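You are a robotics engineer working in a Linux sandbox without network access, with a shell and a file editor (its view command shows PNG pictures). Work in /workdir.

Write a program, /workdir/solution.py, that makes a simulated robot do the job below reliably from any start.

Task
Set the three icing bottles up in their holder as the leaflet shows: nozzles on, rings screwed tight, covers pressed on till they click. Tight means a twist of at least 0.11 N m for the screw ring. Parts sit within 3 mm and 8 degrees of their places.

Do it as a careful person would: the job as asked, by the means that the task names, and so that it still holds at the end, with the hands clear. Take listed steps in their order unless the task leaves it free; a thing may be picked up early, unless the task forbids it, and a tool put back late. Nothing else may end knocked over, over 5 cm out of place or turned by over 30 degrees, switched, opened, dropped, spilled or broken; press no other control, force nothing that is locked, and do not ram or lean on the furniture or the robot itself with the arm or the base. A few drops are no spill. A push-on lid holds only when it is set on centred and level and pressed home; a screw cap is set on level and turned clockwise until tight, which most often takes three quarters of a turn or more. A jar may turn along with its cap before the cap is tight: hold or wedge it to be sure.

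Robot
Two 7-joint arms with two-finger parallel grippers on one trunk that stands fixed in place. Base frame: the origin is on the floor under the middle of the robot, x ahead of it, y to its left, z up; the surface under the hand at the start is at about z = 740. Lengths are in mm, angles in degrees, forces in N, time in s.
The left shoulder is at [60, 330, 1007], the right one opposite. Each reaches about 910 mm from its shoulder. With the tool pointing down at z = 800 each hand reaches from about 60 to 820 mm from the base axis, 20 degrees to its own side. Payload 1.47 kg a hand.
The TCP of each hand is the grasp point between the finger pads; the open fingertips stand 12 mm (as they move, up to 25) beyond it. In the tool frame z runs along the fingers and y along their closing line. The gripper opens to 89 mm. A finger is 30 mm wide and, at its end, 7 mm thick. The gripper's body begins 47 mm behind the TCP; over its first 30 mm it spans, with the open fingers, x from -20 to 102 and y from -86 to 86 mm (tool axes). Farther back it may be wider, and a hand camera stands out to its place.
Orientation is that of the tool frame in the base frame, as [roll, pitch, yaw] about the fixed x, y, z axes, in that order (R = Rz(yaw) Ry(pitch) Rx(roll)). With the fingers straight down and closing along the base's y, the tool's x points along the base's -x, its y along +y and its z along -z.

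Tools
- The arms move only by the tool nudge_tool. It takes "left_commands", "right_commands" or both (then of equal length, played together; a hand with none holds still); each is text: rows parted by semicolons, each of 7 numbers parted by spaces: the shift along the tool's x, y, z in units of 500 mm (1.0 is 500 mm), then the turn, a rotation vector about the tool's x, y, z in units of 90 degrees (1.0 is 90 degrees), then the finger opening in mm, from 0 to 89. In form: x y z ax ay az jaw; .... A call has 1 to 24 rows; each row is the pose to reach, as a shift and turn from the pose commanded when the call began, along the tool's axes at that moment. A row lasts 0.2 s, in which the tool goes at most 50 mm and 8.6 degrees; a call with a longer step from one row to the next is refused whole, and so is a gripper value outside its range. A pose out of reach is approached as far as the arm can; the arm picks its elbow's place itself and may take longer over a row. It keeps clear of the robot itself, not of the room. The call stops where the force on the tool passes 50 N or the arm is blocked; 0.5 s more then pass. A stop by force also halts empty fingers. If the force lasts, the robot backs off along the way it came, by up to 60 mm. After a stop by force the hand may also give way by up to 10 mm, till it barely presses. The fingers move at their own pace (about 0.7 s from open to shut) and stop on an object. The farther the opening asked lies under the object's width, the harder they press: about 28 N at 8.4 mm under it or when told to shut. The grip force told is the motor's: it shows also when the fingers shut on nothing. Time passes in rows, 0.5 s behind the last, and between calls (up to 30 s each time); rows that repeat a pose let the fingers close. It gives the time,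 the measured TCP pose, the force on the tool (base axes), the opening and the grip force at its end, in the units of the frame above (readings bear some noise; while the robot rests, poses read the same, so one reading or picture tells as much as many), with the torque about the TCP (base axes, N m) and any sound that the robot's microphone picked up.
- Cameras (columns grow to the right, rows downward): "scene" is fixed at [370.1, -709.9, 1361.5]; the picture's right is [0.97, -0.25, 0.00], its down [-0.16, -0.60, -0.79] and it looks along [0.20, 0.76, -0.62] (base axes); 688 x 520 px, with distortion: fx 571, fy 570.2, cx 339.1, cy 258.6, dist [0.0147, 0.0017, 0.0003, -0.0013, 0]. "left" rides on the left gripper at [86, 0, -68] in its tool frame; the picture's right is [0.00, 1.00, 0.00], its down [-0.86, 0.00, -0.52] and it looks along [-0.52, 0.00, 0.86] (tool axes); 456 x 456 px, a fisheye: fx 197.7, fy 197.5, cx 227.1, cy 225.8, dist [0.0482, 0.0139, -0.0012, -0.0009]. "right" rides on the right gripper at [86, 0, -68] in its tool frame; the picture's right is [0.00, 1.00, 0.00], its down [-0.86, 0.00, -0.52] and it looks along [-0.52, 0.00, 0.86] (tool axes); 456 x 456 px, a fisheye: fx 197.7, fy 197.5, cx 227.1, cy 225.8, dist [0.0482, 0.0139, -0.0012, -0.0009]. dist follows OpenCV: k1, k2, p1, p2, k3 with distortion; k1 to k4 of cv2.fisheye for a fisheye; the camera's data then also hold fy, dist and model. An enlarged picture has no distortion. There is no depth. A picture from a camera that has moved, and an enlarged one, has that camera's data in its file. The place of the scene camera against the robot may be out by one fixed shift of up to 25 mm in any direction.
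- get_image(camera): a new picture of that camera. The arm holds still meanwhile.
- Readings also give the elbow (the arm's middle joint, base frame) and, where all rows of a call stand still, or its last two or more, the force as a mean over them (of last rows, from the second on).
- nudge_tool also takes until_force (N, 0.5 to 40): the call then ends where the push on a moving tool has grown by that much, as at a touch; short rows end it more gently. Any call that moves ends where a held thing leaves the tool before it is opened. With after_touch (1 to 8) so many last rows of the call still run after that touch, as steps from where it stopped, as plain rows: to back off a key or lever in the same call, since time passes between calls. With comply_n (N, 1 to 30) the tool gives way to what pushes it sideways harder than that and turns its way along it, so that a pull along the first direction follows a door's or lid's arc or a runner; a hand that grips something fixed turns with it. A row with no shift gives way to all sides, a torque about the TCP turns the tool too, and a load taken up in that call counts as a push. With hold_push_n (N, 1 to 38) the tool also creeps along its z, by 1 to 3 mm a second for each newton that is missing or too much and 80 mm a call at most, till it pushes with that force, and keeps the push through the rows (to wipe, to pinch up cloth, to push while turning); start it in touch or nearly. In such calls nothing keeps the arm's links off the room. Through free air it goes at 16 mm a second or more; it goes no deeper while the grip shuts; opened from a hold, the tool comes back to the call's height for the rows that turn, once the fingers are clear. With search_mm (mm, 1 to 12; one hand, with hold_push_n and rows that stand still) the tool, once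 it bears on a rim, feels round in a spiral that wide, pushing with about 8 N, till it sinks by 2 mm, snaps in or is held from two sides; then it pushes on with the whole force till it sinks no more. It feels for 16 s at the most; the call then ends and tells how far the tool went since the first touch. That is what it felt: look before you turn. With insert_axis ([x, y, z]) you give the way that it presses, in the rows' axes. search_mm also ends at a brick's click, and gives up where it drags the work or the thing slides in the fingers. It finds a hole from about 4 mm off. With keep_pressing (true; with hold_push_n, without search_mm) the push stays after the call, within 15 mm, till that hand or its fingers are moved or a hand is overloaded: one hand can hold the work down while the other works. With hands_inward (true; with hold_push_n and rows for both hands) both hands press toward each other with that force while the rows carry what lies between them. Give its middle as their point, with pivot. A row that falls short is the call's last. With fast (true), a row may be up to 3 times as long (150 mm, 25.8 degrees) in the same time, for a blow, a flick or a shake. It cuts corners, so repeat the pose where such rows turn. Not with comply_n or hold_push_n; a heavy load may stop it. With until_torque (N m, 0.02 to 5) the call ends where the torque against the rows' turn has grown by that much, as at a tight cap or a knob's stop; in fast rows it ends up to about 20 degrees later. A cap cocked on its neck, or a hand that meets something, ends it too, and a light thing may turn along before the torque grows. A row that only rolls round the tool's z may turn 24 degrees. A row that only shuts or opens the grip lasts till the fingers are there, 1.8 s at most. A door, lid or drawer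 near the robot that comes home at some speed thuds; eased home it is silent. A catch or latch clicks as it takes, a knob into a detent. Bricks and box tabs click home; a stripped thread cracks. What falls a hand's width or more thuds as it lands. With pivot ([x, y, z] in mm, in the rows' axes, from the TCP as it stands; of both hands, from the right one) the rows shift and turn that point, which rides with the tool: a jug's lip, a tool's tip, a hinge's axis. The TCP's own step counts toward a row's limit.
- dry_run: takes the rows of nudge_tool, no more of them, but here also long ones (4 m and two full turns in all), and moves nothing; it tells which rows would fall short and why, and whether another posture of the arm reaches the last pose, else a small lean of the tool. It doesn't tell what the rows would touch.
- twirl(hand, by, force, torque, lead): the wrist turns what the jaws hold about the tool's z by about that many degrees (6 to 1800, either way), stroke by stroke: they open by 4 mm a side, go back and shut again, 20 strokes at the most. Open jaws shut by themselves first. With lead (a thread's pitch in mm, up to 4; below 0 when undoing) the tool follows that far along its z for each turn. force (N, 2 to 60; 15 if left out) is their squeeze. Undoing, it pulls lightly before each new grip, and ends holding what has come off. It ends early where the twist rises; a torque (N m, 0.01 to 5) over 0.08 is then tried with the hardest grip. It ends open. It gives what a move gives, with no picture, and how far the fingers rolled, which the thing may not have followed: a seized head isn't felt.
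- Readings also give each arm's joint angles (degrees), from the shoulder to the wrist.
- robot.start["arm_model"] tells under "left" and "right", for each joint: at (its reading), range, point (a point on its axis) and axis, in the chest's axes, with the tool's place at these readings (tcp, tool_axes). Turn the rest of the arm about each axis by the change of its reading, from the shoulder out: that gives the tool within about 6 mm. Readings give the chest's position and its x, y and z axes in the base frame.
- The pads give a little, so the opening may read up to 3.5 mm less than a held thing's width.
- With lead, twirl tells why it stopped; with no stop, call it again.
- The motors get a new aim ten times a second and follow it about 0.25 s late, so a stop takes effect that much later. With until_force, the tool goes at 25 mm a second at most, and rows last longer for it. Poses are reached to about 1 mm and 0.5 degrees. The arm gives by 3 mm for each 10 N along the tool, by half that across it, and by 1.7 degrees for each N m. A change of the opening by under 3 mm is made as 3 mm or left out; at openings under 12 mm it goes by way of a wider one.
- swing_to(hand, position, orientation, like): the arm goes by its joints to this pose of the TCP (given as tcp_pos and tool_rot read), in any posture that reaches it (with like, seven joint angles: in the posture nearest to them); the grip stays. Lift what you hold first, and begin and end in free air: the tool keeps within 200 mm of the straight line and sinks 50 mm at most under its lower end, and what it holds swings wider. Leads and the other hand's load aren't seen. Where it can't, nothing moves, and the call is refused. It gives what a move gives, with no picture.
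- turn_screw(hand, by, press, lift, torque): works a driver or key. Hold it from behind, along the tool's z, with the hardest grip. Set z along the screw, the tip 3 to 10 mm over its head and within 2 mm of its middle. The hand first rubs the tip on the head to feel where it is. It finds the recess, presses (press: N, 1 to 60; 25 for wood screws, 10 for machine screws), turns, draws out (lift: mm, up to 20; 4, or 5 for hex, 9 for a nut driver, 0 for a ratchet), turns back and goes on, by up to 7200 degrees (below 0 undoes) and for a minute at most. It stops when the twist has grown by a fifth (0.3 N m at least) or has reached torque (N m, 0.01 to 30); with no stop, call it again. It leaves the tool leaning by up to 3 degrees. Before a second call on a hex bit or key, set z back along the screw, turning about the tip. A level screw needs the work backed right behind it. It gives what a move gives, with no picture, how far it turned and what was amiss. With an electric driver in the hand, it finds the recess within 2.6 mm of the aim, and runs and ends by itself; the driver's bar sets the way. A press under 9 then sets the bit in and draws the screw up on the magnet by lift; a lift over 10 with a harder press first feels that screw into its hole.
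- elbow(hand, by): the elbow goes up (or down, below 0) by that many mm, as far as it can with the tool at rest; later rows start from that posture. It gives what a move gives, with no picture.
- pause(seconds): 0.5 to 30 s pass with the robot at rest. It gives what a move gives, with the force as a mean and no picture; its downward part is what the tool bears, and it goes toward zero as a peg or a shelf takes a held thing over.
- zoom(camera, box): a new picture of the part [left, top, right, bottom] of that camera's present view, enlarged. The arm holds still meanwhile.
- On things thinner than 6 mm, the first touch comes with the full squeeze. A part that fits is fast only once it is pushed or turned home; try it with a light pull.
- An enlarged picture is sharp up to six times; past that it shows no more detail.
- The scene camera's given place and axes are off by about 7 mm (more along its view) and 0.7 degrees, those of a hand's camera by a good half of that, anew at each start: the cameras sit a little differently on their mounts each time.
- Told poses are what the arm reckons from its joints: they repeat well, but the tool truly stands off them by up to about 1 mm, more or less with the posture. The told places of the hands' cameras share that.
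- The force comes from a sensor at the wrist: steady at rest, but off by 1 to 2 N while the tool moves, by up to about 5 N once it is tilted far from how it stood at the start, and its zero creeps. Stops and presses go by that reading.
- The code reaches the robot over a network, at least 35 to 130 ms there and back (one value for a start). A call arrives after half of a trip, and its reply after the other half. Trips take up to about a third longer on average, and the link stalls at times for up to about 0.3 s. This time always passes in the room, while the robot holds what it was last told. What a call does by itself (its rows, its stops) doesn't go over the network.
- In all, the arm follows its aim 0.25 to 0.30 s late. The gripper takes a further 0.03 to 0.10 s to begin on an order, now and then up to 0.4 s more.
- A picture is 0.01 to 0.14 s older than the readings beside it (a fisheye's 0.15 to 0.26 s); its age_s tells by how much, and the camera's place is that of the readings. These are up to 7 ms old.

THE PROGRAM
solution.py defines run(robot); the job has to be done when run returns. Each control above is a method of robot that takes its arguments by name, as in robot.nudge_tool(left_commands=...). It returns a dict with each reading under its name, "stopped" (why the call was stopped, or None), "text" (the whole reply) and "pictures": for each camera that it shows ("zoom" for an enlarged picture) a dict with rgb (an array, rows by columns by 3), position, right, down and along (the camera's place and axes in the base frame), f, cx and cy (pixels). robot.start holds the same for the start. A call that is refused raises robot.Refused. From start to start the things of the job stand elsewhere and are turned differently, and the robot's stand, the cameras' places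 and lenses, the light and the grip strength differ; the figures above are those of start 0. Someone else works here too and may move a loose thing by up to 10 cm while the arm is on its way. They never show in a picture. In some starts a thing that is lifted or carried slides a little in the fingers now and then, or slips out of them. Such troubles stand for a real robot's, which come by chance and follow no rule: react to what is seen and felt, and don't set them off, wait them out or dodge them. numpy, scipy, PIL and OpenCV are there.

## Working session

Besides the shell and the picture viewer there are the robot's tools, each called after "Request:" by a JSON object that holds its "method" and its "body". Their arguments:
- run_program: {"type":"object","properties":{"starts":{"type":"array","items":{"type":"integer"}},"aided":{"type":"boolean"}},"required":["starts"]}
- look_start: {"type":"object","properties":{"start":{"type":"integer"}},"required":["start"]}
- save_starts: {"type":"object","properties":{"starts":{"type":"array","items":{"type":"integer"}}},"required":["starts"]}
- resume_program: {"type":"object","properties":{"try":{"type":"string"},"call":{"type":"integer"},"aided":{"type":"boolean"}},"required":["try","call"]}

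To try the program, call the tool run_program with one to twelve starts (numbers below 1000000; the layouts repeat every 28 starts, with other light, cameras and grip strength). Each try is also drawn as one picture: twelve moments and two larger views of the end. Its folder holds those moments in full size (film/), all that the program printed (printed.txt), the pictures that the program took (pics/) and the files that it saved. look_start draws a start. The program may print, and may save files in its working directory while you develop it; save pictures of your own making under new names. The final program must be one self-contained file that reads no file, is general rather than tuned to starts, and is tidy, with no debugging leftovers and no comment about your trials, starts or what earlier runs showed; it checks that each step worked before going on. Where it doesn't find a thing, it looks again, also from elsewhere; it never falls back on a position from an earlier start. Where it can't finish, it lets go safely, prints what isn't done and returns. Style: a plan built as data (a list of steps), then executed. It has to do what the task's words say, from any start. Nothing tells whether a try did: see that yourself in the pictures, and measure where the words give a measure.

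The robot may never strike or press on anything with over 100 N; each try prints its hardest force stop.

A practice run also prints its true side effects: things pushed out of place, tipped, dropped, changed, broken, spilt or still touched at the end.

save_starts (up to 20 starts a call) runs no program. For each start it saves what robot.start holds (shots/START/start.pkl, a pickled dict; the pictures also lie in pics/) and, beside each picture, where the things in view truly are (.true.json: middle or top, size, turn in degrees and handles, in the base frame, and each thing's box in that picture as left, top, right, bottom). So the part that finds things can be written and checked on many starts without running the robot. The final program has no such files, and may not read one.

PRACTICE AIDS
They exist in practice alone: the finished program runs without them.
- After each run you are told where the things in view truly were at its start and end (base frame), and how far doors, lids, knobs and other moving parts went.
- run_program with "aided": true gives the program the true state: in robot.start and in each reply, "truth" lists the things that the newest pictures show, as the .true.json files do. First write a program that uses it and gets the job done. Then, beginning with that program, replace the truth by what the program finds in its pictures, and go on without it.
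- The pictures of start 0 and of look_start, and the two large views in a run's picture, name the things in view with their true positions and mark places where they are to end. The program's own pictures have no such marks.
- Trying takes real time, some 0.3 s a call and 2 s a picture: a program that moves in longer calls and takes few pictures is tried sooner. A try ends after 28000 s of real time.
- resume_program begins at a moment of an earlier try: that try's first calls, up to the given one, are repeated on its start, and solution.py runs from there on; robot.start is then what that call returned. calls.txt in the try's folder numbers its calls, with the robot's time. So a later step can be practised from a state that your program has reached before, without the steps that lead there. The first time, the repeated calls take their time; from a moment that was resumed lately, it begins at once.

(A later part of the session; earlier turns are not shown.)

```bash
cd /workdir && cat src/a_head.py src/b_shapes.py
```

```text
"""Sets three icing bottles up in their holder: bottles, nozzles, screw rings, covers.

Things are found by fitting their outlines to pictures of the hand cameras. Lengths are in mm,
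angles in degrees, forces in N. A pose is a 4 x 4 matrix in the base frame; a round part has its
origin in the middle of its base and its z along its axis.
"""
from collections import Counter
from dataclasses import dataclass, field, replace
from functools import cached_property
from itertools import product

import cv2
import numpy as np
from scipy import ndimage
from scipy.spatial.transform import Rotation

HANDS = ("left", "right")
COLOURS = ("red", "blue", "green")
NOZZLE_OF = {"red": "round", "blue": "star", "green": "grass"}
TABLE = 740.0
AREA = np.array([[240.0, -440.0], [880.0, 460.0]])
UP = np.array([0.0, 0.0, 1.0])


class Trouble(Exception):
    """An attempt at a step has gone wrong."""


# ---------------------------------------------------------------- poses

def pose_of(position=(0, 0, 0), axes=np.eye(3)):
    pose = np.eye(4)
    pose[:3, :3], pose[:3, 3] = axes, position
    return pose


def turn(x=0.0, y=0.0, z=0.0):
    """The pose turned by this rotation vector."""
    return pose_of(axes=Rotation.from_rotvec([x, y, z], degrees=True).as_matrix())


def shifted(pose, shift):
    return pose_of(pose[:3, 3] + shift, pose[:3, :3])


def turned(pose, rotvec, centre):
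    """The pose turned about a point by a rotation vector of the base frame."""
    return pose_of(centre) @ turn(*rotvec) @ pose_of(-np.asarray(centre)) @ pose


def tool_pose(position, heading, lean=0.0):
    """Fingers down and camera towards the heading; a lean tips the fingers that way too."""
    return pose_of(position) @ turn(z=heading) @ turn(y=-lean) @ turn(x=180)


def place(pose, points):
    """Points given in the frame of the pose, in the frame outside."""
    return np.asarray(points) @ pose[:3, :3].T + pose[:3, 3]


def local(pose, points):
    """Points of the frame outside, in the frame of the pose."""
    return (np.asarray(points) - pose[:3, 3]) @ pose[:3, :3]


def rotvec_between(start, end):
    return Rotation.from_matrix(end[:3, :3] @ start[:3, :3].T).as_rotvec(degrees=True)


def length(vectors):
    return np.linalg.norm(vectors, axis=-1)


def unit(vectors):
    return vectors / np.maximum(length(vectors), 1e-9)[..., None]


def angle_between(first, second):
    return np.degrees(np.arctan2(length(np.cross(first, second)), first @ second))


def tilt_of(pose):
    return angle_between(pose[:3, 2], UP)


def heading_of(vector):
    return np.degrees(np.arctan2(vector[1], vector[0]))


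# ---------------------------------------------------------------- shapes

def along_path(corners, spacing):
    """Evenly spread points on a polyline, with its direction there."""
    points, directions = [], []
    for a, b in zip(corners[:-1], corners[1:]):
        count = max(1, round(length(b - a) / spacing))
        points += [a + (b - a) * (i + 0.5) / count for i in range(count)]
        directions += [(b - a) / count] * count
    return np.array(points), np.array(directions)


def circle(radius, height, spacing, centre=(0.0, 0.0)):
    angles = np.linspace(0, 2 * np.pi, max(8, round(2 * np.pi * radius / spacing)) + 1)
    corners = np.column_stack([centre[0] + radius * np.cos(angles), centre[1] + radius * np.sin(angles),
                               np.full(len(angles), height)])
    return corners[:-1], np.cross(UP, corners[:-1] - (*centre, height)) * angles[1]


def revolve(profile, angles):
    """The points of a profile of (radius, height), turned about z by the angles (radians)."""
    return np.column_stack([profile[:, 0] * np.cos(angles), profile[:, 0] * np.sin(angles), profile[:, 1]])


class Round:
    """A solid of revolution, from profiles of (radius, height).

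    rims are the circles that show as edges, paint is the stretch of heights that bears its colour,
    rests are the ways it can lie on a table, as (tilt, height of its origin).
    """

    def __init__(self, outside, bore, rims, paint, rests):
        self.outside, self.bore = np.array(outside, float), np.array(bore, float)
        self.paint, self.rests = paint, rests
        self.radius, self.height = self.outside.max(0)
        self.middle = np.array([0, 0, self.height / 2])
        self.size = np.hypot(self.radius, self.height / 2)
        wall, slope = along_path(self.outside, 2.5)
        self.wall, self.slope = wall[slope[:, 1] > 0.1], slope[slope[:, 1] > 0.1]
        self.rims = [np.vstack(v) for v in zip(*(circle(r, h, 3.0) for r, h in rims))]
        self.hull = np.vstack([circle(r, h, 5.0)[0] for r, h in self.outside])

    def radius_at(self, heights):
        return np.interp(heights, self.outside[:, 1], self.outside[:, 0], -1, -1)

    def contains(self, points):
        radius, height = length(points[..., :2]), points[..., 2]
        bore = np.interp(height, self.bore[:, 1], self.bore[:, 0], -1, -1)
        return (radius < self.radius_at(height) - 0.3) & (radius > bore + 0.3)

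    def distance(self, points):
        """About how far the points lie outside."""
        height = np.clip(points[..., 2], 0.01, self.height - 0.01)
        widest = np.maximum.accumulate(self.outside[::-1, 0])[::-1]
        out = length(points[..., :2]) - np.interp(height, self.outside[:, 1], widest)
        return outside_by(np.stack([out, np.abs(points[..., 2] - self.height / 2) - self.height / 2], -1))

    def edges(self, eye):
        """Points and steps of the outline and the rims, for an eye at this place."""
        radius, height = self.wall.T
        cosine = (radius + self.slope[:, 0] / self.slope[:, 1] * (eye[2] - height)) / length(eye[:2])
        grazed = np.abs(cosine) < 1
        points, steps = [self.rims[0]], [self.rims[1]]
        for side in (-1, 1):
            angles = np.arctan2(eye[1], eye[0]) + side * np.arccos(cosine[grazed])
            points.append(revolve(self.wall[grazed], angles))
            steps.append(revolve(self.slope[grazed], angles))
        return np.vstack(points), np.vstack(steps)

    def painted(self, eye):
        """Points of the coloured surface on the side of the eye."""
        wall = self.wall[(self.wall[:, 1] > self.paint[0]) & (self.wall[:, 1] < self.paint[1])] - (1.0, 0)
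        return np.vstack([revolve(wall, np.arctan2(eye[1], eye[0]) + a) for a in (-0.8, -0.3, 0.3, 0.8)])


class Holder:
    """The block with three holes and a colour tag beside each; its origin is on the table."""

    half = np.array([127.5, 42.5, 15.0])
    middle = np.array([0.0, 0.0, 15.0])
    size = length(half)
    holes = {"red": np.array([-85.0, 0, 6]), "blue": np.array([0.0, 0, 6]), "green": np.array([85.0, 0, 6])}
    tag = np.array([0.0, -33.5, 24.0])

    def __init__(self):
        square = np.array([[-1, -1, 0], [1, -1, 0], [1, 1, 0], [-1, 1, 0], [-1, -1, 0]], float)
        lines = [along_path(square * self.half + (0, 0, height), 7.0) for height in (0.8, 29.3)]
        for hole in self.holes.values():
            lines.append(along_path(square * (18, 5.5, 0) + hole + self.tag, 5.0))
            lines.append(circle(22.8, 29.4, 5.0, hole[:2]))
        self.rims = [np.vstack(v) for v in zip(*lines)]
        self.hull = self.rims[0]

    def contains(self, points):
        from_hole = np.hypot((points[..., 0] + 42.5) % 85 - 42.5, points[..., 1])
        return (self.distance(points) < -0.3) & ((from_hole > 23.1) | (points[..., 2] < 5.5))

    def distance(self, points):
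        return outside_by(np.abs(points - self.middle) - self.half)

    def edges(self, eye):
        return self.rims


def outside_by(excess):
    """The signed distance from a box, given how far each coordinate exceeds it."""
    return length(np.maximum(excess, 0)) + np.minimum(excess.max(-1), 0)


def nozzle_shape(tip, rims, lying):
    return Round(outside=[(13, 0), (13, 1.2), (10.75, 1.2), (10.75, 12), tip], bore=[(9.7, 0), (8, 8)],
                 rims=[(13, 0.5), (9.7, 0), *rims], paint=(3, 26), rests=[(0, 0), (lying, 12.7)])


SHAPES = {
    "holder": Holder(),
    "bottle": Round(outside=[(19.5, 0), (21.8, 2.5), (21.9, 68), (15.7, 74.3), (13.5, 74.3), (13.5, 91.3),
                             (8, 92), (8, 97), (5.7, 102)],
                    bore=[(0, -2), (0, -1)],
                    rims=[(19.5, 0), (21.8, 2.5), (21.8, 64), (22, 68), (15.7, 74.3), (13.4, 91.3), (4.4, 102.2)],
                    paint=(28, 60), rests=[(0, 0), (90, 22)]),
    "round": nozzle_shape((2.6, 36), [(10.75, 1.5), (1.8, 36)], 104),
    "star": nozzle_shape((4.6, 37), [(10.75, 1.5)], 103),
    "grass": nozzle_shape((6.7, 32.5), [(6.7, 32.5)], 101),
    "ring": Round(outside=[(18.9, 0), (18.9, 19), (13.6, 19), (13.6, 24.2), (12.8, 25)],
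                  bore=[(14.4, 0), (14.4, 16), (11.5, 16), (11.5, 25)],
                  rims=[(18.9, 0.4), (18.8, 19), (13.6, 24.2), (11.5, 25), (14.6, 0.4), (11.6, 16)],
                  paint=(2, 18), rests=[(0, 0), (90, 19), (180, 25)]),
    "cover": Round(outside=[(16.25, 0), (16.65, 9), (13.8, 40), (11.7, 41.7)],
                   bore=[(14.7, 0), (13.6, 7), (11, 39)],
                   rims=[(16.25, 0), (14.7, 0), (13.8, 40), (11.7, 41.7)],
                   paint=(3, 38), rests=[(96, 17.6), (0, 0), (180, 41.7)]),
}
OPEN = 89.0


@dataclass(eq=False)
class Part:
    """A thing of the job. colour tells the bottle that it belongs to, tint how it looks, sunk how far
    fastening has drawn it down."""

    kind: str
    colour: str
    tint: str
    pose: np.ndarray = None
    mounted: bool = False
    fastened: bool = False
    sunk: float = 0.0
    missed_at: list = field(default_factory=list)

    @property
    def shape(self):
        return SHAPES[self.kind]

    @property
    def middle(self):
        return place(self.pose, self.shape.middle)

    @property
    def points(self):
        return place(self.pose, self.shape.hull)

    def misses_near(self, point):
        """How often it was looked for in vain about there."""
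        return sum(length(point - missed) < 15 for missed in self.missed_at)

    def __str__(self):
        return f"{self.kind} nozzle" if self.kind in NOZZLE_OF.values() else f"{self.colour} {self.kind}"


def resting_pose(shape, rest, middle, heading):
    """The pose of a shape that lies on the table with its middle over a point."""
    pose = turn(z=heading) @ turn(y=rest[0])
    return shifted(pose, (*(middle[:2] - place(pose, shape.middle)[:2]), TABLE + rest[1]))


def fingertip(width):
    """How far the fingertips stand beyond the TCP at this opening."""
    return np.interp(width, (0, 21, 44, 66, OPEN), (25, 24.5, 23, 19, 12))


def hand_solids(width):
    """The hand as convex solids in the tool frame, each from two rectangles (x, x, y, y, z)."""
    tip, pad, knuckle = fingertip(width), width / 2, 54 + 0.3 * width
    finger = [((-15, 15, pad, pad + 7, tip), (-15, 15, pad, pad + 13, tip - 9)),
              ((-15, 15, pad, pad + 13, tip - 9), (-15, 15, pad, pad + 14, tip - 40)),
              ((-14, 14, pad + 3, pad + 22, tip - 36), (-20, 20, 8, knuckle, -60))]
    mirrored = [tuple((a, b, -d, -c, z) for a, b, c, d, z in ends) for ends in finger]
    body = [((-25, 25, -45, 45, -47), (-30, 30, -52, 52, -85))]
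    behind = [((-30, 30, -52, 52, -85), (-38, 38, -52, 52, -150)),
              ((-58, -35, -16, 16, -77), (-58, -35, -16, 16, -122)),
              ((72, 102, -16, 16, -60), (30, 102, -16, 16, -100))]
    return [np.array([[(x, y, z) for x, y in product((a, b), (c, d))] for a, b, c, d, z in ends], float)
            for ends in finger + mirrored + body + behind]


def hand_points(width):
    """Points spread through the hand, and which of them belong to the fingertips."""
    clouds = []
    for index, solid in enumerate(hand_solids(width)):
        counts = 2 + (np.ptp(solid.reshape(-1, 3), axis=0) / (12 if index < 6 else 26)).astype(int)
        shares = [np.linspace((1, 0), (0, 1), count) for count in counts]
        clouds.append(np.einsum("ia,jb,kc,cabd->ijkd", *shares, solid.reshape(2, 2, 2, 3)).reshape(-1, 3))
    points = np.vstack(clouds)
    return points, points[:, 2] > fingertip(width) - 30
```

```bash
cd /workdir && cat src/c_vision.py src/d_arm.py
```

```text
# ---------------------------------------------------------------- pictures

HUES = {"red": (0, 16), "blue": (220, 25), "green": (120, 35), "gold": (42, 16)}


def camera_pose(picture):
    return pose_of(picture["position"], np.column_stack([picture[k] for k in ("right", "down", "along")]))


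class View:
    """An enlarged picture, with its edges and colours worked out."""

    def __init__(self, picture, correction, aim, gripper):
        self.told, self.correction = camera_pose(picture), correction
        self.focal, self.centre = picture["f"], np.array([picture["cx"], picture["cy"]])
        self.pixel = local(self.told, aim)[2] / self.focal
        self.rgb = picture["rgb"]
        mask = np.ones(self.rgb.shape[:2], np.uint8)
        for solid in gripper:
            cv2.fillConvexPoly(mask, cv2.convexHull(self.project(solid.reshape(-1, 3)).astype(np.int32)), 0)
        margin = 2 * int(1.5 * self.focal / 110) + 1
        self.clear = cv2.erode(mask, np.ones((margin, margin), np.uint8)).astype(np.float32)
        self.edges = self.find_edges()
        self.soft_edges = cv2.GaussianBlur(self.edges, (0, 0), max(1.0, 0.8 / self.pixel))

    def find_edges(self):
        """Thin edges as vectors of at most unit length, at twice the angle of their normal."""
        blur = np.clip(0.25 / self.pixel, 0.9, 1.6)
        image = cv2.GaussianBlur(np.sqrt(self.rgb.astype(np.float32) + 8), (0, 0), blur)
        dx, dy = (cv2.Sobel(image, -1, *order, scale=blur / 8) for order in ((1, 0), (0, 1)))
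        xx, yy, xy = (dx * dx).sum(2), (dy * dy).sum(2), (dx * dy).sum(2)
        floor = 0.02 + 4 * np.median(xx + yy)
        strongest = cv2.dilate(xx + yy, np.ones((2 * round(blur) + 3,) * 2, np.uint8))
        return np.dstack([xx - yy, 2 * xy]) / (strongest + floor)[..., None]

    @cached_property
    def tints(self):
        """For each tint, how much each pixel looks like it."""
        rgb = cv2.GaussianBlur(self.rgb.astype(np.float32), (0, 0), 0.8)
        pale = rgb[(rgb.min(2) > 0.65 * rgb.max(2)) & (rgb.min(2) > 50)]
        hue, saturation, value = cv2.split(cv2.cvtColor(
            rgb / (np.median(pale, 0) if len(pale) else np.float32(150)), cv2.COLOR_RGB2HSV))
        vivid = np.clip((saturation - 0.15) / 0.2, 0, 1) * (value > 0.1)
        tints = {name: vivid * (np.abs((hue - mean + 180) % 360 - 180) < spread)
                 for name, (mean, spread) in HUES.items()}
        grey = self.rgb.max(2)
        coarse = cv2.resize(grey, None, fx=self.pixel / 2, fy=self.pixel / 2, interpolation=cv2.INTER_AREA)
        shade = 1 - grey / (cv2.resize(cv2.medianBlur(coarse, 31), grey.shape[::-1]) + 1.0)
        tints["black"] = (1 - vivid) * np.clip((0.42 - value) / 0.15, 0, 1)
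        tints["silver"] = (1 - vivid) * np.clip((value - 0.2) / 0.15, 0, 1) * np.clip((shade - 0.04) / 0.1, 0, 1)
        return {name: tint.astype(np.float32) for name, tint in tints.items()}

    @property
    def camera(self):
        return self.told @ self.correction

    @property
    def eye(self):
        return self.camera[:3, 3]

    def project(self, points):
        rays = local(self.camera, points)
        return rays[..., :2] / np.maximum(rays[..., 2:], 1) * self.focal + self.centre

    def sample(self, image, points):
        """The image's values where a list or a table of points shows; 0 outside the picture."""
        pixels = self.project(points).astype(np.float32)
        values = cv2.remap(image, pixels.reshape(len(points), -1, 2), None, cv2.INTER_LINEAR)
        return values.reshape(points.shape[:-1] + image.shape[2:])

    def shows(self, point):
        return self.sample(self.clear, np.array([point]))[0] > 0.5


def hidden(shape, pose, points, eye):
    """Which of the points the shape hides from the eye."""
    points, eye = local(pose, points), local(pose, eye)
    rays = unit(eye - points)
    nearest = ((shape.middle - points) * rays).sum(1)
    passing = (length(points + nearest[:, None] * rays - shape.middle) < shape.size) & (nearest > -shape.size)
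    first = np.maximum(nearest[passing] - shape.size, 0.8)
    depths = first[:, None] + np.arange(0, 2 * shape.size, max(1.2, shape.size / 30))
    passing[passing] = shape.contains(points[passing, None] + depths[..., None] * rays[passing, None]).any(1)
    return passing


@dataclass
class Outline:
    """The edges that a shape shows in a view: points, the way across the edge, the edge vector
    expected in the picture and the length that each point stands for."""

    points: np.ndarray
    across: np.ndarray
    expected: np.ndarray
    weights: np.ndarray


def outline(shape, pose, view, others=()):
    eye = view.eye
    points, steps = shape.edges(local(pose, eye))
    points, steps = place(pose, points), steps @ pose[:3, :3].T
    seen = (view.sample(view.clear, points) > 0.99) & (points[:, 2] > TABLE - 2)
    for solid, where in [(shape, pose)] + [(other.shape, other.pose) for other in others]:
        if seen.any():
            seen[seen] = ~hidden(solid, where, points[seen], eye)
    points, steps = points[seen], steps[seen]
    across = np.cross(unit(eye - points), steps)
    du, dv = unit(view.project(points + 0.1 * steps) - view.project(points)).T
    return Outline(points, unit(across), np.column_stack([dv * dv - du * du, -2 * du * dv]), length(across))


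def match(line, view, reach):
    """How far across the outline the nearest fitting edge lies at each point, and how clear it is."""
    offsets = np.linspace(-1.5, 1.5, 2 * int(2.5 * reach / view.pixel) + 5) * reach
    probes = line.points[:, None] + offsets[:, None] * line.across[:, None]
    response = (view.sample(view.edges, probes) * line.expected[:, None]).sum(2)
    before, here, after = response[:, :-2], response[:, 1:-1], response[:, 2:]
    peaks = np.where((here > before) & (here >= after), np.maximum(here, 0), 0)
    best = np.arange(len(peaks)), (peaks * np.exp(-(offsets[1:-1] / reach) ** 2)).argmax(1)
    bend = np.maximum(2 * here[best] - before[best] - after[best], 1e-6)
    fine = np.clip((after[best] - before[best]) / (2 * bend), -0.5, 0.5)
    return offsets[1:-1][best[1]] + fine * (offsets[1] - offsets[0]), peaks[best]


def agreement(line, view, shifts):
    """For each of a table of shifts, how much of the shifted outline lies on edges."""
    keep = slice(None, None, 1 + len(line.points) // 90)
    edges = view.sample(view.soft_edges, shifts.reshape(-1, 1, 3) + line.points[keep])
    score = np.einsum("snk,nk->s", edges, (line.expected * line.weights[:, None])[keep])
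    return keep.step * score.reshape(shifts.shape[:2])


def match_whole(line, view, reach):
    """Like match, but the outline is shifted as one piece."""
    ray = unit(line.points.mean(0) - view.eye)
    sideways = unit(np.cross(ray, view.camera[:3, 1]))
    shifts = shift_table(reach, 1, sideways, np.cross(ray, sideways))
    score = agreement(line, view, shifts) / (line.weights.sum() + 30)
    return line.across @ shifts.reshape(-1, 3)[score.argmax()], np.full(len(line.points), max(0, score.max()))


def support(shape, pose, views, others=()):
    """The share of the shape's outline that the pictures bear out."""
    found, total = 0.0, 30.0
    for view in views:
        line = outline(shape, pose, view, others)
        if len(line.points):
            reach = 0.3 + 0.8 * view.pixel
            offsets, clearness = match(line, view, reach)
            found += line.weights @ (clearness * np.exp(-(offsets / reach) ** 2 / 2))
            total += line.weights.sum()
    return found / total


def tint_share(part, pose, views, others=()):
    """The share of the part's coloured surface that has its tint in the pictures."""
    found, total = 0.0, 1.0
    for view in views:
        points = place(pose, part.shape.painted(local(pose, view.eye)))
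        weights = view.sample(view.clear, points)
        for other in others:
            weights *= ~hidden(other.shape, other.pose, points, view.eye)
        found += weights @ view.sample(view.tints[part.tint], points)
        total += weights.sum()
    return found / total


def likeness(part, views, others=()):
    """How well the pictures bear out the part in its pose, by outline and tint."""
    share = tint_share(part, part.pose, views, others) if part.tint else 1
    return support(part.shape, part.pose, views, others) * min(1, share / 0.5)


def scan(shape, poses, shifts, views, others=(), slack=0):
    """Tries each pose at each of a table of shifts; gives the best score and pose. With slack, each
    view may be off by so many cells of that table."""
    best = (-1.0, poses[0])
    for pose in poses:
        found, total = np.zeros(shifts.shape[:2]), 30.0
        for view in views:
            line = outline(shape, pose, view, others)
            if len(line.points):
                found += ndimage.maximum_filter(agreement(line, view, shifts), 2 * slack + 1)
                total += line.weights.sum()
        found = ndimage.uniform_filter(found, slack | 1) / total
        if found.max() > best[0]:
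            best = (found.max(), shifted(pose, shifts.reshape(-1, 3)[found.argmax()]))
    return best


def shift_table(radius, step, first=(1, 0, 0), second=(0, 1, 0)):
    ticks = step * np.arange(-round(radius / step), round(radius / step) + 1)
    return ticks[:, None, None] * np.array(first, float) + ticks[None, :, None] * np.array(second, float)


def freedom(shift, spin, axes=np.eye(3)):
    """How a fit may move a thing: the spreads of its shift and turn along three axes."""
    return np.kron(np.eye(2), axes) * (*shift, *np.radians(spin))


ON_TABLE = freedom((8, 8, 0), (0, 0, 10))
IN_SPACE = freedom((8, 8, 8), (0, 0, 0))


def fit(parts, play, views, reaches, others=(), camera_play=0.0):
    """Moves the parts till their outlines lie on the edges of the pictures. reaches tells how far each
    round looks for an edge. With camera_play (mm), the cameras' corrections are fitted too."""
    corrections = list({id(view.correction): view.correction for view in views if camera_play}.values())
    camera_play = camera_play * freedom((1, 1, 1), (0.1, 0.1, 0.1))
    moved = np.zeros((len(parts) + len(corrections), 6))
    for reach in reaches:
        normal, pull = np.eye(moved.size), -moved.ravel()
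        for (index, part), view in product(enumerate(parts), views):
            line = outline(part.shape, part.pose, view, [p for p in (*parts, *others) if p is not part])
            if not len(line.points):
                continue
            span = reach + view.pixel
            offsets, clearness = (match_whole if reach > 3 else match)(line, view, span)
            weights = line.weights / 6 * clearness ** 2 / (1 + (offsets / (0.4 * span)) ** 2) / (0.3 * span) ** 2
            slopes = np.zeros((len(offsets), *moved.shape))
            slopes[:, index] = np.hstack([line.across, np.cross(line.points - part.middle, line.across)]) @ play
            for slot, correction in enumerate(corrections, len(parts)):
                if correction is view.correction:
                    across, rays = line.across @ view.camera[:3, :3], local(view.camera, line.points)
                    slopes[:, slot] = -np.hstack([across, np.cross(rays, across)]) @ camera_play
            slopes = slopes.reshape(len(offsets), -1)
            normal += slopes.T @ (slopes * weights[:, None])
            pull = pull + slopes.T @ (weights * offsets)
        steps = np.linalg.solve(normal, pull).reshape(-1, 6)
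        moved += steps
        for part, step in zip(parts, steps):
            twist = play @ step
            part.pose = shifted(turned(part.pose, np.degrees(twist[3:]), part.middle), twist[:3])
        for correction, step in zip(corrections, steps[len(parts):]):
            twist = camera_play @ step
            correction[:] = correction @ shifted(turn(*np.degrees(twist[3:])), twist[:3])


def refit(part, poses, shifts, play, views, others=()):
    """Fits a part both from its known pose and from the best of a scan; gives the support and the pose
    of the better fit."""
    trials = [replace(part), replace(part, pose=scan(part.shape, poses, shifts, views, others)[1])]
    for trial in trials:
        fit([trial], play, views, (2, 1, 0.5, 0.3, 0.3), others)
    known, scanned = ((support(part.shape, trial.pose, views, others), trial.pose) for trial in trials)
    return scanned if scanned[0] > known[0] + 0.02 else known


# ---------------------------------------------------------------- finding things on the table

CELL = 4.0


def table_grid(height):
    xs, ys = (np.arange(low, high, CELL) for low, high in AREA.T)
    return np.stack(np.meshgrid(xs, ys, [height], indexing="ij"), -1)[:, :, 0]


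def table_map(views, tint, height):
    """The mean over the views of a tint, laid onto a level plane."""
    grid = table_grid(height)
    clear = [view.sample(view.clear, grid) for view in views]
    return sum(c * view.sample(view.tints[tint], grid) for c, view in zip(clear, views)) / (sum(clear) + 0.3)


def spots(chart, height, count, size=8.0):
    """The places where small patches of a table map stand out most from their surroundings."""
    around = ndimage.gaussian_filter(chart, 3 * size / CELL)
    blobs = (ndimage.gaussian_filter(chart, size / CELL) - around) * (1 - around) ** 2
    peaks = (blobs == ndimage.maximum_filter(blobs, 7)) & (blobs > 0.01)
    return table_grid(height)[peaks][np.argsort(-blobs[peaks])[:count]]


def find_holder(holder, views, others=(), slack=0):
    """Looks for three colour tags in a row; gives the best score and pose."""
    height = TABLE + 2 * Holder.half[2]
    charts = {colour: ndimage.gaussian_filter(table_map(views, colour, height), 1.2)
              for colour in COLOURS}
    guesses = []
    for spot, heading in product(spots(charts["blue"], height, 10, 5.0), range(0, 360, 3)):
        pose = pose_of(spot) @ turn(z=heading) @ pose_of(-Holder.holes["blue"] - Holder.tag)
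        cells = {c: (place(pose, Holder.holes[c] + Holder.tag)[:2] - AREA[0]) / CELL for c in COLOURS}
        guesses.append((min(ndimage.map_coordinates(charts[c], cells[c][:, None], order=1)[0] for c in COLOURS),
                        pose))
    guesses.sort(key=lambda guess: -guess[0])
    return max((scan(holder.shape, [turned(pose, (0, 0, a), pose[:3, 3]) for a in (-1, 1)], shift_table(16, 2),
                     views, others, slack) for _, pose in guesses[:6]), key=lambda found: found[0])


def sightings(part, rests, views, others, slack=0):
    """Places on the table where a part may lie in one of these ways, each as (score, pose)."""
    found = []
    chart = table_map(views, part.tint, TABLE + 12)
    for spot, rest in product(spots(chart, TABLE + 12, 12), rests):
        near = [view for view in views if view.shows(spot)]
        around = [other for other in others if length(other.middle - spot) < other.shape.size + 90]
        headings = range(0, 360, 15) if rest[0] % 180 else [0]
        poses = [resting_pose(part.shape, rest, spot, heading) for heading in headings]
        score, pose = scan(part.shape, poses, shift_table(22 if part.kind == "bottle" else 14, 2), near, around, slack)
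        trial = replace(part, pose=pose)
        if slack:
            score *= min(1, tint_share(part, pose, near, around) / 0.5)
        else:
            fit([trial], ON_TABLE, near, (2, 1, 0.5), around)
            score = likeness(trial, near, around)
        found.append((score * 0.75 ** part.misses_near(trial.middle), trial.pose))
    return found


def find_all(parts, views, fixed, least, upset=False, slack=0):
    """Gives the parts their likeliest poses on the table, no two in one place; returns those found.
    Unless they may be upset, they are taken to lie in their usual way."""
    found = []
    for group in ([p for p in parts if p.kind == "bottle"], [p for p in parts if p.kind != "bottle"]):
        offers = [(score, pose, part) for part in group for score, pose in
                  sightings(part, part.shape.rests[:None if upset else 1], views, fixed + found, slack)]
        for score, pose, part in sorted(offers, key=lambda offer: -offer[0]):
            middle = place(pose, part.shape.middle)
            if score > least and part not in found and all(
                    other.shape.distance(local(other.pose, middle)) > 5 for other in fixed + found):
                part.pose = pose
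                found.append(part)
    return found

# ---------------------------------------------------------------- arms

class Arm:
    """Kinematics of one arm, for many postures at once."""

    def __init__(self, hand, start):
        model = start["arm_model"][hand]
        chest = pose_of(start["chest position"], np.array(start["chest axes"]).T)
        self.side = 1 if hand == "left" else -1
        self.zero, self.range = np.array(model["at"]), np.array(model["range"])
        self.points = place(chest, model["point"])
        self.axes = unit(np.array(model["axis"]) @ chest[:3, :3].T)
        self.tool = chest @ pose_of(model["tcp"], np.array(model["tool_axes"]).T)
        self.shoulder = self.points[0]
        self.span = length(self.points[3] - self.shoulder) + length(self.points[5] - self.points[3])

    def forward(self, joints):
        """Tool poses, joint points and joint axes."""
        chain = np.tile(np.eye(4), (len(joints), 1, 1))
        points, axes = [], []
        for point, axis, angle in zip(self.points, self.axes, (joints - self.zero).T):
            points.append(chain[:, :3, :3] @ point + chain[:, :3, 3])
            axes.append(chain[:, :3, :3] @ axis)
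            link = np.tile(np.eye(4), (len(joints), 1, 1))
            link[:, :3, :3] = Rotation.from_rotvec(np.outer(angle, axis), degrees=True).as_matrix()
            link[:, :3, 3] = point - link[:, :3, :3] @ point
            chain = chain @ link
        return chain @ self.tool, np.stack(points, 1), np.stack(axes, 1)

    def inverse(self, poses, joints=None, rounds=30):
        """Postures with the elbow up for these tool poses, and whether each gets there."""
        poses = np.asarray(poses)
        if joints is None:
            wrist = poses[:, :3, 3] - 247 * poses[:, :3, 2] - self.shoulder
            joints = np.tile([0.0, 0, 0, 110, 0, 70, 0], (len(poses), 1))
            joints[:, 0] = -self.side * heading_of(wrist.T)
            tools = self.forward(joints)[0]
            twist = np.swapaxes(tools[:, :3, :3], 1, 2) @ poses[:, :3, :3]
            joints[:, 6] = -self.side * heading_of([twist[:, 0, 0] + twist[:, 1, 1],
                                                    twist[:, 1, 0] - twist[:, 0, 1]])
        joints = np.array(joints, float)
        for left in range(rounds, -1, -1):
            tools, points, axes = self.forward(joints)
            spin = Rotation.from_matrix(poses[:, :3, :3] @ np.swapaxes(tools[:, :3, :3], 1, 2))
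            error = np.hstack([poses[:, :3, 3] - tools[:, :3, 3], 200 * spin.as_rotvec()])
            if not left:
                break
            moves = np.concatenate([np.cross(axes, tools[:, None, :3, 3] - points), 200 * axes], 2)
            wish = np.zeros_like(joints)
            wish[:, 2] = -0.3 * np.radians(joints[:, 2]) * (left > rounds / 3)
            rest = error - np.einsum("nj,njk->nk", wish, moves)
            gram = np.swapaxes(moves, 1, 2) @ moves + 60 * np.eye(6)
            step = wish + (moves @ np.linalg.solve(gram, rest[..., None]))[..., 0]
            joints += np.degrees(step / np.maximum(1, np.abs(step).max(1) / 0.35)[:, None])
            joints[:, :6] = np.clip(joints[:, :6], self.range[:6, 0] + 4, self.range[:6, 1] - 4)
        joints[:, 6] = (joints[:, 6] + 180) % 360 - 180
        return joints, (length(error) < 1.5) & (np.abs(joints[:, 6]) < self.range[6, 1] - 3)
```

```bash
cd /workdir && cat src/d_plan.py src/e_rig.py
```

```text
# ---------------------------------------------------------------- choosing grips and ways

@dataclass(frozen=True)
class Hold:
    """Where a part is gripped: its width there, and the heights on it that the fingertips reach
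    when they come from its top (foot) or from its base (head)."""

    width: float
    foot: float
    head: float = 0.0
    play: float = 14.0

    @property
    def opening(self):
        return self.width + self.play

    def grip(self, lean, beyond=None):
        """The tool's pose in the part's frame. beyond is how far the pads reach past its axis."""
        if beyond is None:
            beyond = np.interp(90 - abs(90 - abs(lean)), (0, 15, 30, 45, 60, 90), (15, 20, 23, 21, 19, 15))
        tool, side = tool_pose((0, 0, 0), 0, lean), (1 if lean >= 0 else -1)
        corners = place(tool, [(x, 0, fingertip(self.width)) for x in (-15, 15)])
        height = self.foot - corners[:, 2].min() if abs(lean) < 115 else self.head - corners[:, 2].max()
        return shifted(tool, (side * (beyond - (side * corners[:, 0]).max()), 0, height))


HOLDS = {"bottle": Hold(44, 44, 50), "ring": Hold(38, 4, 18), "cover": Hold(33.4, 4, 28),
         **{kind: Hold(21.5, 4, 20) for kind in NOZZLE_OF.values()}}
COLLAR = Hold(27.3, 19.8, play=7)
COVER_TOP = Hold(0, 41.7, play=0)
SPINS = np.array([turn(z=angle) for angle in range(0, 360, 15)])
LINK_RADIUS = 55.0


@dataclass
class Stance:
    """A pose of the tool that an arm can take, with its posture and a cost."""

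    hand: str
    pose: np.ndarray
    joints: np.ndarray
    cost: float = 0.0


def park_pose(arm):
    return tool_pose((arm.shoulder[0] + 210, arm.shoulder[1] + 210 * arm.side, 1010), 45 * arm.side)


def from_above(poses):
    """Those tool poses that can take a thing off a table or put it there."""
    return poses[(poses[:, 2, 2] < -0.64) & (np.abs(poses[:, 2, 1]) < 0.3) & (poses[:, 2, 0] > -0.45)]


class Planner:
    """Rates poses of the hands among the things on the table."""

    def __init__(self, arms, things):
        self.arms, self.things = arms, things
        self.bounds = np.array([[np.inf, np.inf], [-np.inf, -np.inf]])

    def standing(self, without=None):
        return [thing for thing in self.things if thing.pose is not None and thing is not without]

    def note_bounds(self):
        """Widens the stretch of table that is known to bear nothing but the things of the job."""
        for thing in self.standing():
            points = thing.points[:, :2]
            self.bounds = np.array([np.minimum(self.bounds[0], points.min(0)),
                                    np.maximum(self.bounds[1], points.max(0))])

    def ceiling(self, without=None):
        """The height above which the way is free."""
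        return max([TABLE + 102, *(thing.points[:, 2].max() for thing in self.standing(without))]) + 12

    def surroundings(self, points):
        """How high unknown things may stand under each point: beyond the bounds they are taken to
        rise as steeply as a leaning leaflet."""
        x, y = points[..., 0], points[..., 1]
        sideways = np.maximum(y - self.bounds[1, 1], self.bounds[0, 1] - y)
        return TABLE + (np.maximum(x - self.bounds[1, 0], np.minimum(sideways, x - 330)) - 22) / 0.58

    def gaps(self, hand, points, without):
        """How near each row of points comes to each thing, to the surroundings and to the arms."""
        gaps = [thing.shape.distance(local(thing.pose, points)) for thing in self.standing(without)]
        gaps.append(0.5 * (points[..., 2] - self.surroundings(points)))
        other = self.arms[HANDS[hand == "left"]]
        ends = other.shoulder[:2], park_pose(other)[:2, 3]
        share = np.clip((points[..., :2] - ends[0]) @ unit(ends[1] - ends[0]), 0, length(ends[1] - ends[0]))
        gaps.append(length(points[..., :2] - ends[0] - share[..., None] * unit(ends[1] - ends[0])) - 130)
        gaps.append(length(points[..., :2] - self.arms[hand].shoulder[:2]) - 85)
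        return np.array([gap.min(-1) for gap in gaps])

    def links(self, hand, joints):
        """Middles of balls that cover the wrist and the forearm."""
        tools, points, _ = self.arms[hand].forward(joints)
        wrist = [tools[:, :3, 3] - depth * tools[:, :3, 2] for depth in (185, 247)]
        forearm = [points[:, 5] + share * (points[:, 3] - points[:, 5]) for share in (0, 0.15, 0.3)]
        return np.stack(wrist + forearm, 1)

    def link_gaps(self, hand, joints, without):
        links = self.links(hand, joints)
        return np.vstack([self.gaps(hand, links, without), links[..., 2].min(1) - TABLE]) - LINK_RADIUS

    def arm_clear(self, hand, pose, joints, without):
        """Whether the arm, going on from this posture, gets to the pose and keeps off everything."""
        joints, reached = self.arms[hand].inverse([pose], [joints], 14)
        return reached[0] and self.link_gaps(hand, joints, without).min() > 0

    def lifts(self, hand, poses, joints, hang, without):
        """How far each pose must rise for the arm, and what hangs below the TCP, to be above all."""
        corners = np.vstack(hand_solids(OPEN) + hand_solids(20)).reshape(-1, 3)
        lowest = np.minimum((poses[:, 2, :3] @ corners.T).min(1), -hang) + poses[:, 2, 3]
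        lowest = np.minimum(lowest, self.links(hand, joints)[..., 2].min(1) - LINK_RADIUS)
        return self.ceiling(without) - lowest

    def rate(self, hand, poses, opening, hang=0.0, without=None):
        """The cost of each pose (infinite where it can't be had) and the posture for it."""
        arm, costs, joints = self.arms[hand], np.full(len(poses), np.inf), np.zeros((len(poses), 7))
        cloud, tips = hand_points(opening)
        points = np.einsum("nij,pj->npi", poses[:, :3, :3], cloud) + poses[:, None, :3, 3]
        gaps = np.vstack([self.gaps(hand, points, without), points[:, ~tips, 2].min(1) - TABLE - 8])
        free = np.flatnonzero((gaps.min(0) > 2) & (points[:, tips, 2].min(1) > TABLE + 2.4))
        if not len(free):
            return costs, joints
        poses = poses[free]
        joints[free], reached = arm.inverse(poses)
        link_gaps = self.link_gaps(hand, joints[free], without)
        raised = poses.copy()
        raised[:, 2, 3] += np.maximum(self.lifts(hand, poses, joints[free], hang, without), 0)
        upper, reached_above = arm.inverse(raised, joints[free], 14)
        stretch = np.max([length(arm.forward(q)[1][:, 5] - arm.shoulder) for q in (joints[free], upper)], 0)
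        cost = (8 * np.exp(-gaps[:, free] / 7).sum(0) + 8 * np.exp(-np.maximum(link_gaps, 0) / 20).sum(0)
                + 8 * np.exp((stretch - arm.span) / 18) + (joints[free, 6] / 130) ** 4 + (joints[free, 4] / 110) ** 4
                + (np.minimum(joints[free, 5] - 20, 0) / 45) ** 2 + (np.maximum(joints[free, 5] - 110, 0) / 30) ** 2
                + (np.maximum(joints[free, 3] - 145, 0) / 20) ** 2)
        sound = (reached & reached_above & (link_gaps.min(0) > 5) & (stretch < arm.span - 5)
                 & (np.abs(joints[free, 6]) < 162) & (np.abs(upper - joints[free]).max(1) < 70))
        costs[free[sound]] = cost[sound]
        return costs, joints

    def best(self, hand, poses, opening, hang=0.0, without=None, extra=0.0):
        """The cheapest of the poses; its cost is infinite if none will do."""
        if not len(poses):
            return Stance(hand, None, None, np.inf)
        costs, joints = self.rate(hand, poses, opening, hang, without)
        index = (costs + extra).argmin()
        return Stance(hand, poses[index], joints[index], (costs + extra)[index])

    def putting(self, hand, part, grip, goal):
        """How to put the gripped part at the goal; grip is the tool's pose in the part's frame."""
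        poses = goal @ SPINS @ grip
        if goal[2, 3] < TABLE + 1 or tilt_of(goal) > 10:
            poses = from_above(poses)
        hang = max(poses[0, 2, 3] - min(goal[2, 3], TABLE if tilt_of(goal) > 10 else np.inf), 0) if len(poses) else 0
        return self.best(hand, poses, HOLDS[part.kind].opening, hang, part)

    def transfer(self, part, goal):
        """The best way to take the part such that the same grip puts it at the goal."""
        hold, lying = HOLDS[part.kind], 20 < tilt_of(part.pose) < 160 or 20 < tilt_of(goal) < 160
        best = Stance(None, None, None, np.inf)
        for lean in range(-168, 181, 12):
            reaches = (15, 12, 9, 6) if lying else (None,)
            sets = [from_above(part.pose @ SPINS @ hold.grip(lean, beyond)) for beyond in reaches]
            poses = np.vstack(sets)
            if not len(poses) or (goal @ SPINS @ hold.grip(lean))[:, 2, 2].min() > 0.25:
                continue
            shallow = np.repeat([(15 - (beyond or 15)) ** 2 / 20 for beyond in reaches], [len(s) for s in sets])
            awkward = shallow + 8 * (1 + poses[:, 2, 2]) + 5 * np.abs(poses[:, 2, 0]) + 8 * np.abs(poses[:, 2, 1])
            for hand in HANDS:
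                taking = self.best(hand, poses, hold.opening, poses[0, 2, 3] - TABLE, extra=awkward)
                if taking.cost < best.cost:
                    taking.cost += self.putting(hand, part, np.linalg.inv(part.pose) @ taking.pose, goal).cost
                    best = min(best, taking, key=lambda stance: stance.cost)
        return best

    def shortfall(self, points, margin, without):
        """How far each row of points must rise to pass over all that is within the margin of it."""
        floor = np.maximum(self.surroundings(points), TABLE)
        for thing in self.standing(without):
            level = points * (1, 1, 0) + thing.middle[2] * UP
            near = thing.shape.distance(local(thing.pose, level)) < margin
            floor[near] = np.maximum(floor[near], thing.points[:, 2].max())
        return (floor - points[..., 2]).max(-1)

    def low_way(self, start, end, part):
        """Poses for carrying a part from over one stance to over another, no higher than what lies
        between them needs; None if the arm can't follow them."""
        arm, ends = self.arms[start.hand], np.array([start.pose[:3, 3], end.pose[:3, 3]])
        count = int(max(length(ends[1] - ends[0]) / 25, np.abs(end.joints - start.joints).max() / 6)) + 3
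        joints = np.linspace(start.joints, end.joints, count)
        poses = arm.forward(joints)[0]
        poses[:, :3, 3], poses[0], poses[-1] = np.linspace(*ends, count), start.pose, end.pose
        cloud = np.vstack([hand_points(HOLDS[part.kind].width)[0], local(start.pose, part.points)])
        points = np.einsum("nij,pj->npi", poses[:, :3, :3], cloud) + poses[:, None, :3, 3]
        links = self.links(start.hand, arm.inverse(poses, joints, 8)[0]) - LINK_RADIUS * UP
        heights = poses[:, 2, 3] + 18 + np.maximum(self.shortfall(points, 22, part),
                                                   self.shortfall(links, LINK_RADIUS + 15, part))
        heights[[0, -1]] = np.maximum(heights[[0, -1]], ends[:, 2])
        heights = np.minimum(np.maximum.accumulate(heights), np.maximum.accumulate(heights[::-1])[::-1])
        poses[:, 2, 3] = (heights - 25 * np.abs(np.subtract.outer(range(count), range(count)))).max(1)
        joints, reached = arm.inverse(poses, joints)
        clear = self.link_gaps(start.hand, joints, part).min() > 0
        return list(poses) if reached.all() and clear and np.abs(np.diff(joints, axis=0)).max() < 20 else None

    def free_spots(self, part, count):
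        """Places in easy reach of both arms where there is most room on the table."""
        grid = table_grid(TABLE + 10)[::3, ::3].reshape(-1, 3)
        grid = grid[(grid[:, :2] > self.bounds[0] + 30).all(1) & (grid[:, :2] < self.bounds[1] - 30).all(1)]
        room = np.min([thing.shape.distance(local(thing.pose, grid)) for thing in self.standing(part)], 0)
        worth = np.minimum(room, part.shape.size + 55) - 0.12 * length(grid[:, :2] - (470, 0))
        worth[room < part.shape.size + 10] = -np.inf
        for _ in range(count):
            if np.isfinite(worth.max()):
                spot = grid[worth.argmax()]
                worth[length(grid - spot) < 90] = -np.inf
                yield spot

    def stopovers(self, part, spot, rests):
        for rest in rests:
            for heading in range(0, 360, 45) if rest[0] % 180 else [0]:
                yield resting_pose(part.shape, rest, spot, heading)

    def route(self, part, goal):
        """How to take the part and where to put it next: the goal, or else a place on the table
        from which the goal is in easy reach."""
        direct = self.transfer(part, goal)
        best, origin = (direct.cost, direct, goal), part.pose
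        rests = [rest for rest in part.shape.rests if rest[0] <= tilt_of(origin) + 20 and rest[0] < 180]
        for spot in self.free_spots(part, 3):
            if best[0] < 30:
                break
            for stopover in self.stopovers(part, spot, rests):
                first = self.transfer(part, stopover)
                if first.cost + 10 < best[0]:
                    part.pose = stopover
                    total = first.cost + self.transfer(part, goal).cost
                    part.pose = origin
                    best = min(best, (total, first, stopover), key=lambda way: way[0])
        if not np.isfinite(best[0]):
            part.missed_at.append(part.middle)
            raise Trouble(f"no arm can bring the {part} to its place")
        return best[1:]

    def sweep(self, ring, hold):
        """The widest turn that a hand can give the ring: the stance it begins in, and its angle."""
        best, headings = (0, None), np.arange(360, -360, -10)
        upright = pose_of(ring.pose[:3, 3])
        for lean, hand in product((0, 15, 25, 35, 45), HANDS):
            poses = np.array([upright @ turn(z=heading) @ hold.grip(lean) for heading in headings[:36]])
            costs, joints = self.rate(hand, poses, hold.opening, without=ring)
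            for first in np.flatnonzero(np.isfinite(costs)):
                last = first
                while (last - first < 35 and np.isfinite(costs[(last + 1) % 36])
                       and np.abs(joints[(last + 1) % 36] - joints[last % 36]).max() < 25):
                    last += 1
                    arc = np.arange(first, last + 1) % 36
                    worth = min(last - first, 32 if lean == 0 else 10) / (costs[arc].max() + 10)
                    if worth > best[0] and last - first >= 3:
                        best = (worth, Stance(hand, poses[first], joints[first], costs[first]), 10 * (last - first))
        if not best[0]:
            raise Trouble(f"no arm can turn the {ring}")
        return best[1:]



# ---------------------------------------------------------------- the robot

MOST_ROWS = 24
GIVE = 0.62  # mm that the aim of a pressing arm goes on for each newton


class Rig:
    """The robot's controls, in terms of poses."""

    def __init__(self, robot):
        self.robot = robot
        self.state = dict(robot.start)
        self.reply = robot.start
        self.arms = {hand: Arm(hand, robot.start) for hand in HANDS}
        self.lenses = {hand: robot.start["pictures"][hand] for hand in HANDS}
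        self.mounts = {hand: np.linalg.inv(self.pose(hand)) @ camera_pose(self.lenses[hand])
                       for hand in HANDS}
        self.corrections = {hand: np.eye(4) for hand in HANDS}
        self.jaws = {hand: OPEN for hand in HANDS}
        self.unloaded = np.zeros((2, 3))
        self.heard = ""

    def call(self, control, **arguments):
        try:
            self.reply = getattr(self.robot, control)(**arguments)
        except self.robot.Refused as refusal:
            raise Trouble(f"{control} was refused: {refusal}") from None
        self.state.update(self.reply)
        self.heard += str(self.reply.get("heard", ""))
        return self.reply

    def read(self, hand, name):
        return np.array(self.state[f"{hand}_{name}"], float)

    def pose(self, hand):
        axes = Rotation.from_euler("xyz", self.read(hand, "tool_rot"), degrees=True).as_matrix()
        return pose_of(self.read(hand, "tcp_pos"), axes)

    def play(self, hand, poses, **options):
        """One call through these poses; gives the reason for a stop, if there was one."""
        back = np.linalg.inv(self.pose(hand))
        rows = []
        for pose in poses:
            step = back @ pose
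            spin = Rotation.from_matrix(step[:3, :3]).as_rotvec(degrees=True)
            rows.append(" ".join(f"{v:.5f}" for v in (*step[:3, 3] / 500, *spin / 90, self.jaws[hand])))
        return self.call("nudge_tool", **{f"{hand}_commands": ";".join(rows)}, **options)["stopped"]

    def move(self, hand, *goals, stride=45.0, **options):
        """Straight moves from goal to goal; gives the reason for a stop, if there was one."""
        poses = [self.pose(hand)]
        for goal in goals:
            start = poses[-1]
            shift, spin = goal[:3, 3] - start[:3, 3], rotvec_between(start, goal)
            count = int(max(length(shift) / stride, length(spin) / 7.5)) + 1
            poses += [shifted(turned(start, spin * share, start[:3, 3]), shift * share)
                      for share in np.arange(1, count + 1) / count]
        for first in range(1, len(poses), MOST_ROWS):
            stopped = self.play(hand, poses[first:first + MOST_ROWS], **options)
            if stopped:
                return stopped
        return None

    def spin(self, hand, angle, centre, **options):
        """Turns the tool clockwise, as seen from above, about the vertical through a point."""
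        start = self.pose(hand)
        if tilt_of(start) > 175:
            angles = np.linspace(0, angle, int(abs(angle) / 23) + 2)[1:]
            return self.play(hand, [start @ turn(z=a) for a in angles], **options)
        angles = np.linspace(0, angle, int(abs(angle) / 7) + 2)[1:]
        return self.move(hand, *(turned(start, -a * UP, centre) for a in angles), **options)

    def tare(self, hand):
        """Forces, torques and sounds count from here on."""
        self.heard = ""
        self.unloaded = self.read(hand, "ft_force"), self.read(hand, "wrist_torque")

    def force(self, hand):
        return self.read(hand, "ft_force") - self.unloaded[0]

    def twist(self, hand, centre):
        """The torque against a clockwise turn about the vertical through a point, in N m."""
        lever = (self.pose(hand)[:3, 3] - centre) / 1000
        return (self.read(hand, "wrist_torque") - self.unloaded[1] + np.cross(lever, self.force(hand)))[2]

    @property
    def clicked(self):
        return "snap" in self.heard or "click" in self.heard

    def bear(self, hand, push, till_click=False):
        """Presses straight down with this force. The arm gives sideways too, which is made up for."""
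        start = self.pose(hand)
        for _ in range(8):
            force, sunk = self.force(hand), start[2, 3] - self.pose(hand)[2, 3]
            if abs(push - force[2]) < 2.5 or sunk > 7 or (not push and force[2] < 0) or (till_click and self.clicked):
                break
            deeper = np.clip(GIVE * (push - force[2]), -20, 10)
            self.play(hand, [shifted(start, (*0.12 * force[:2], -sunk - deeper))])

    def grip(self, hand, opening):
        """Opens or shuts the fingers; gives their width."""
        self.jaws[hand] = float(np.clip(opening, 0, OPEN))
        self.play(hand, [self.pose(hand)])
        return float(self.read(hand, "grip_width"))

    def swing(self, hand, goal, joints=None):
        """Goes through free air to a pose, with the elbow up."""
        if joints is None:
            joints = self.arms[hand].inverse([goal])[0][0]
        angles = Rotation.from_matrix(goal[:3, :3]).as_euler("xyz", degrees=True)
        self.call("swing_to", hand=hand, position=goal[:3, 3].tolist(), orientation=angles.tolist(),
                  like=joints.tolist())

    def look(self, hand, point, radius):
        """An enlarged picture of what lies within the radius around a point."""
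        lens, camera = self.lenses[hand], self.pose(hand) @ self.mounts[hand]
        ray = local(camera, point)
        middle = np.arctan2(length(ray[:2]), ray[2])
        middle *= 1 + sum(k * middle ** (2 * i + 2) for i, k in enumerate(lens["dist"]))
        centre = lens["f"] * middle * unit(ray[:2]) + (lens["cx"], lens["cy"])
        size = len(lens["rgb"])
        half = np.clip(lens["f"] * np.arctan(radius / length(ray)), size / 12, size / 4)
        centre = np.clip(centre, half, size - half)
        box = [int(v) for v in (*centre - half, *centre + half)]
        picture = self.call("zoom", camera=hand, box=box)["pictures"]["zoom"]
        gripper = [place(self.pose(hand), solid) for solid in hand_solids(self.read(hand, "grip_width"))[:7]]
        return View(picture, self.corrections[hand], point, gripper)
```

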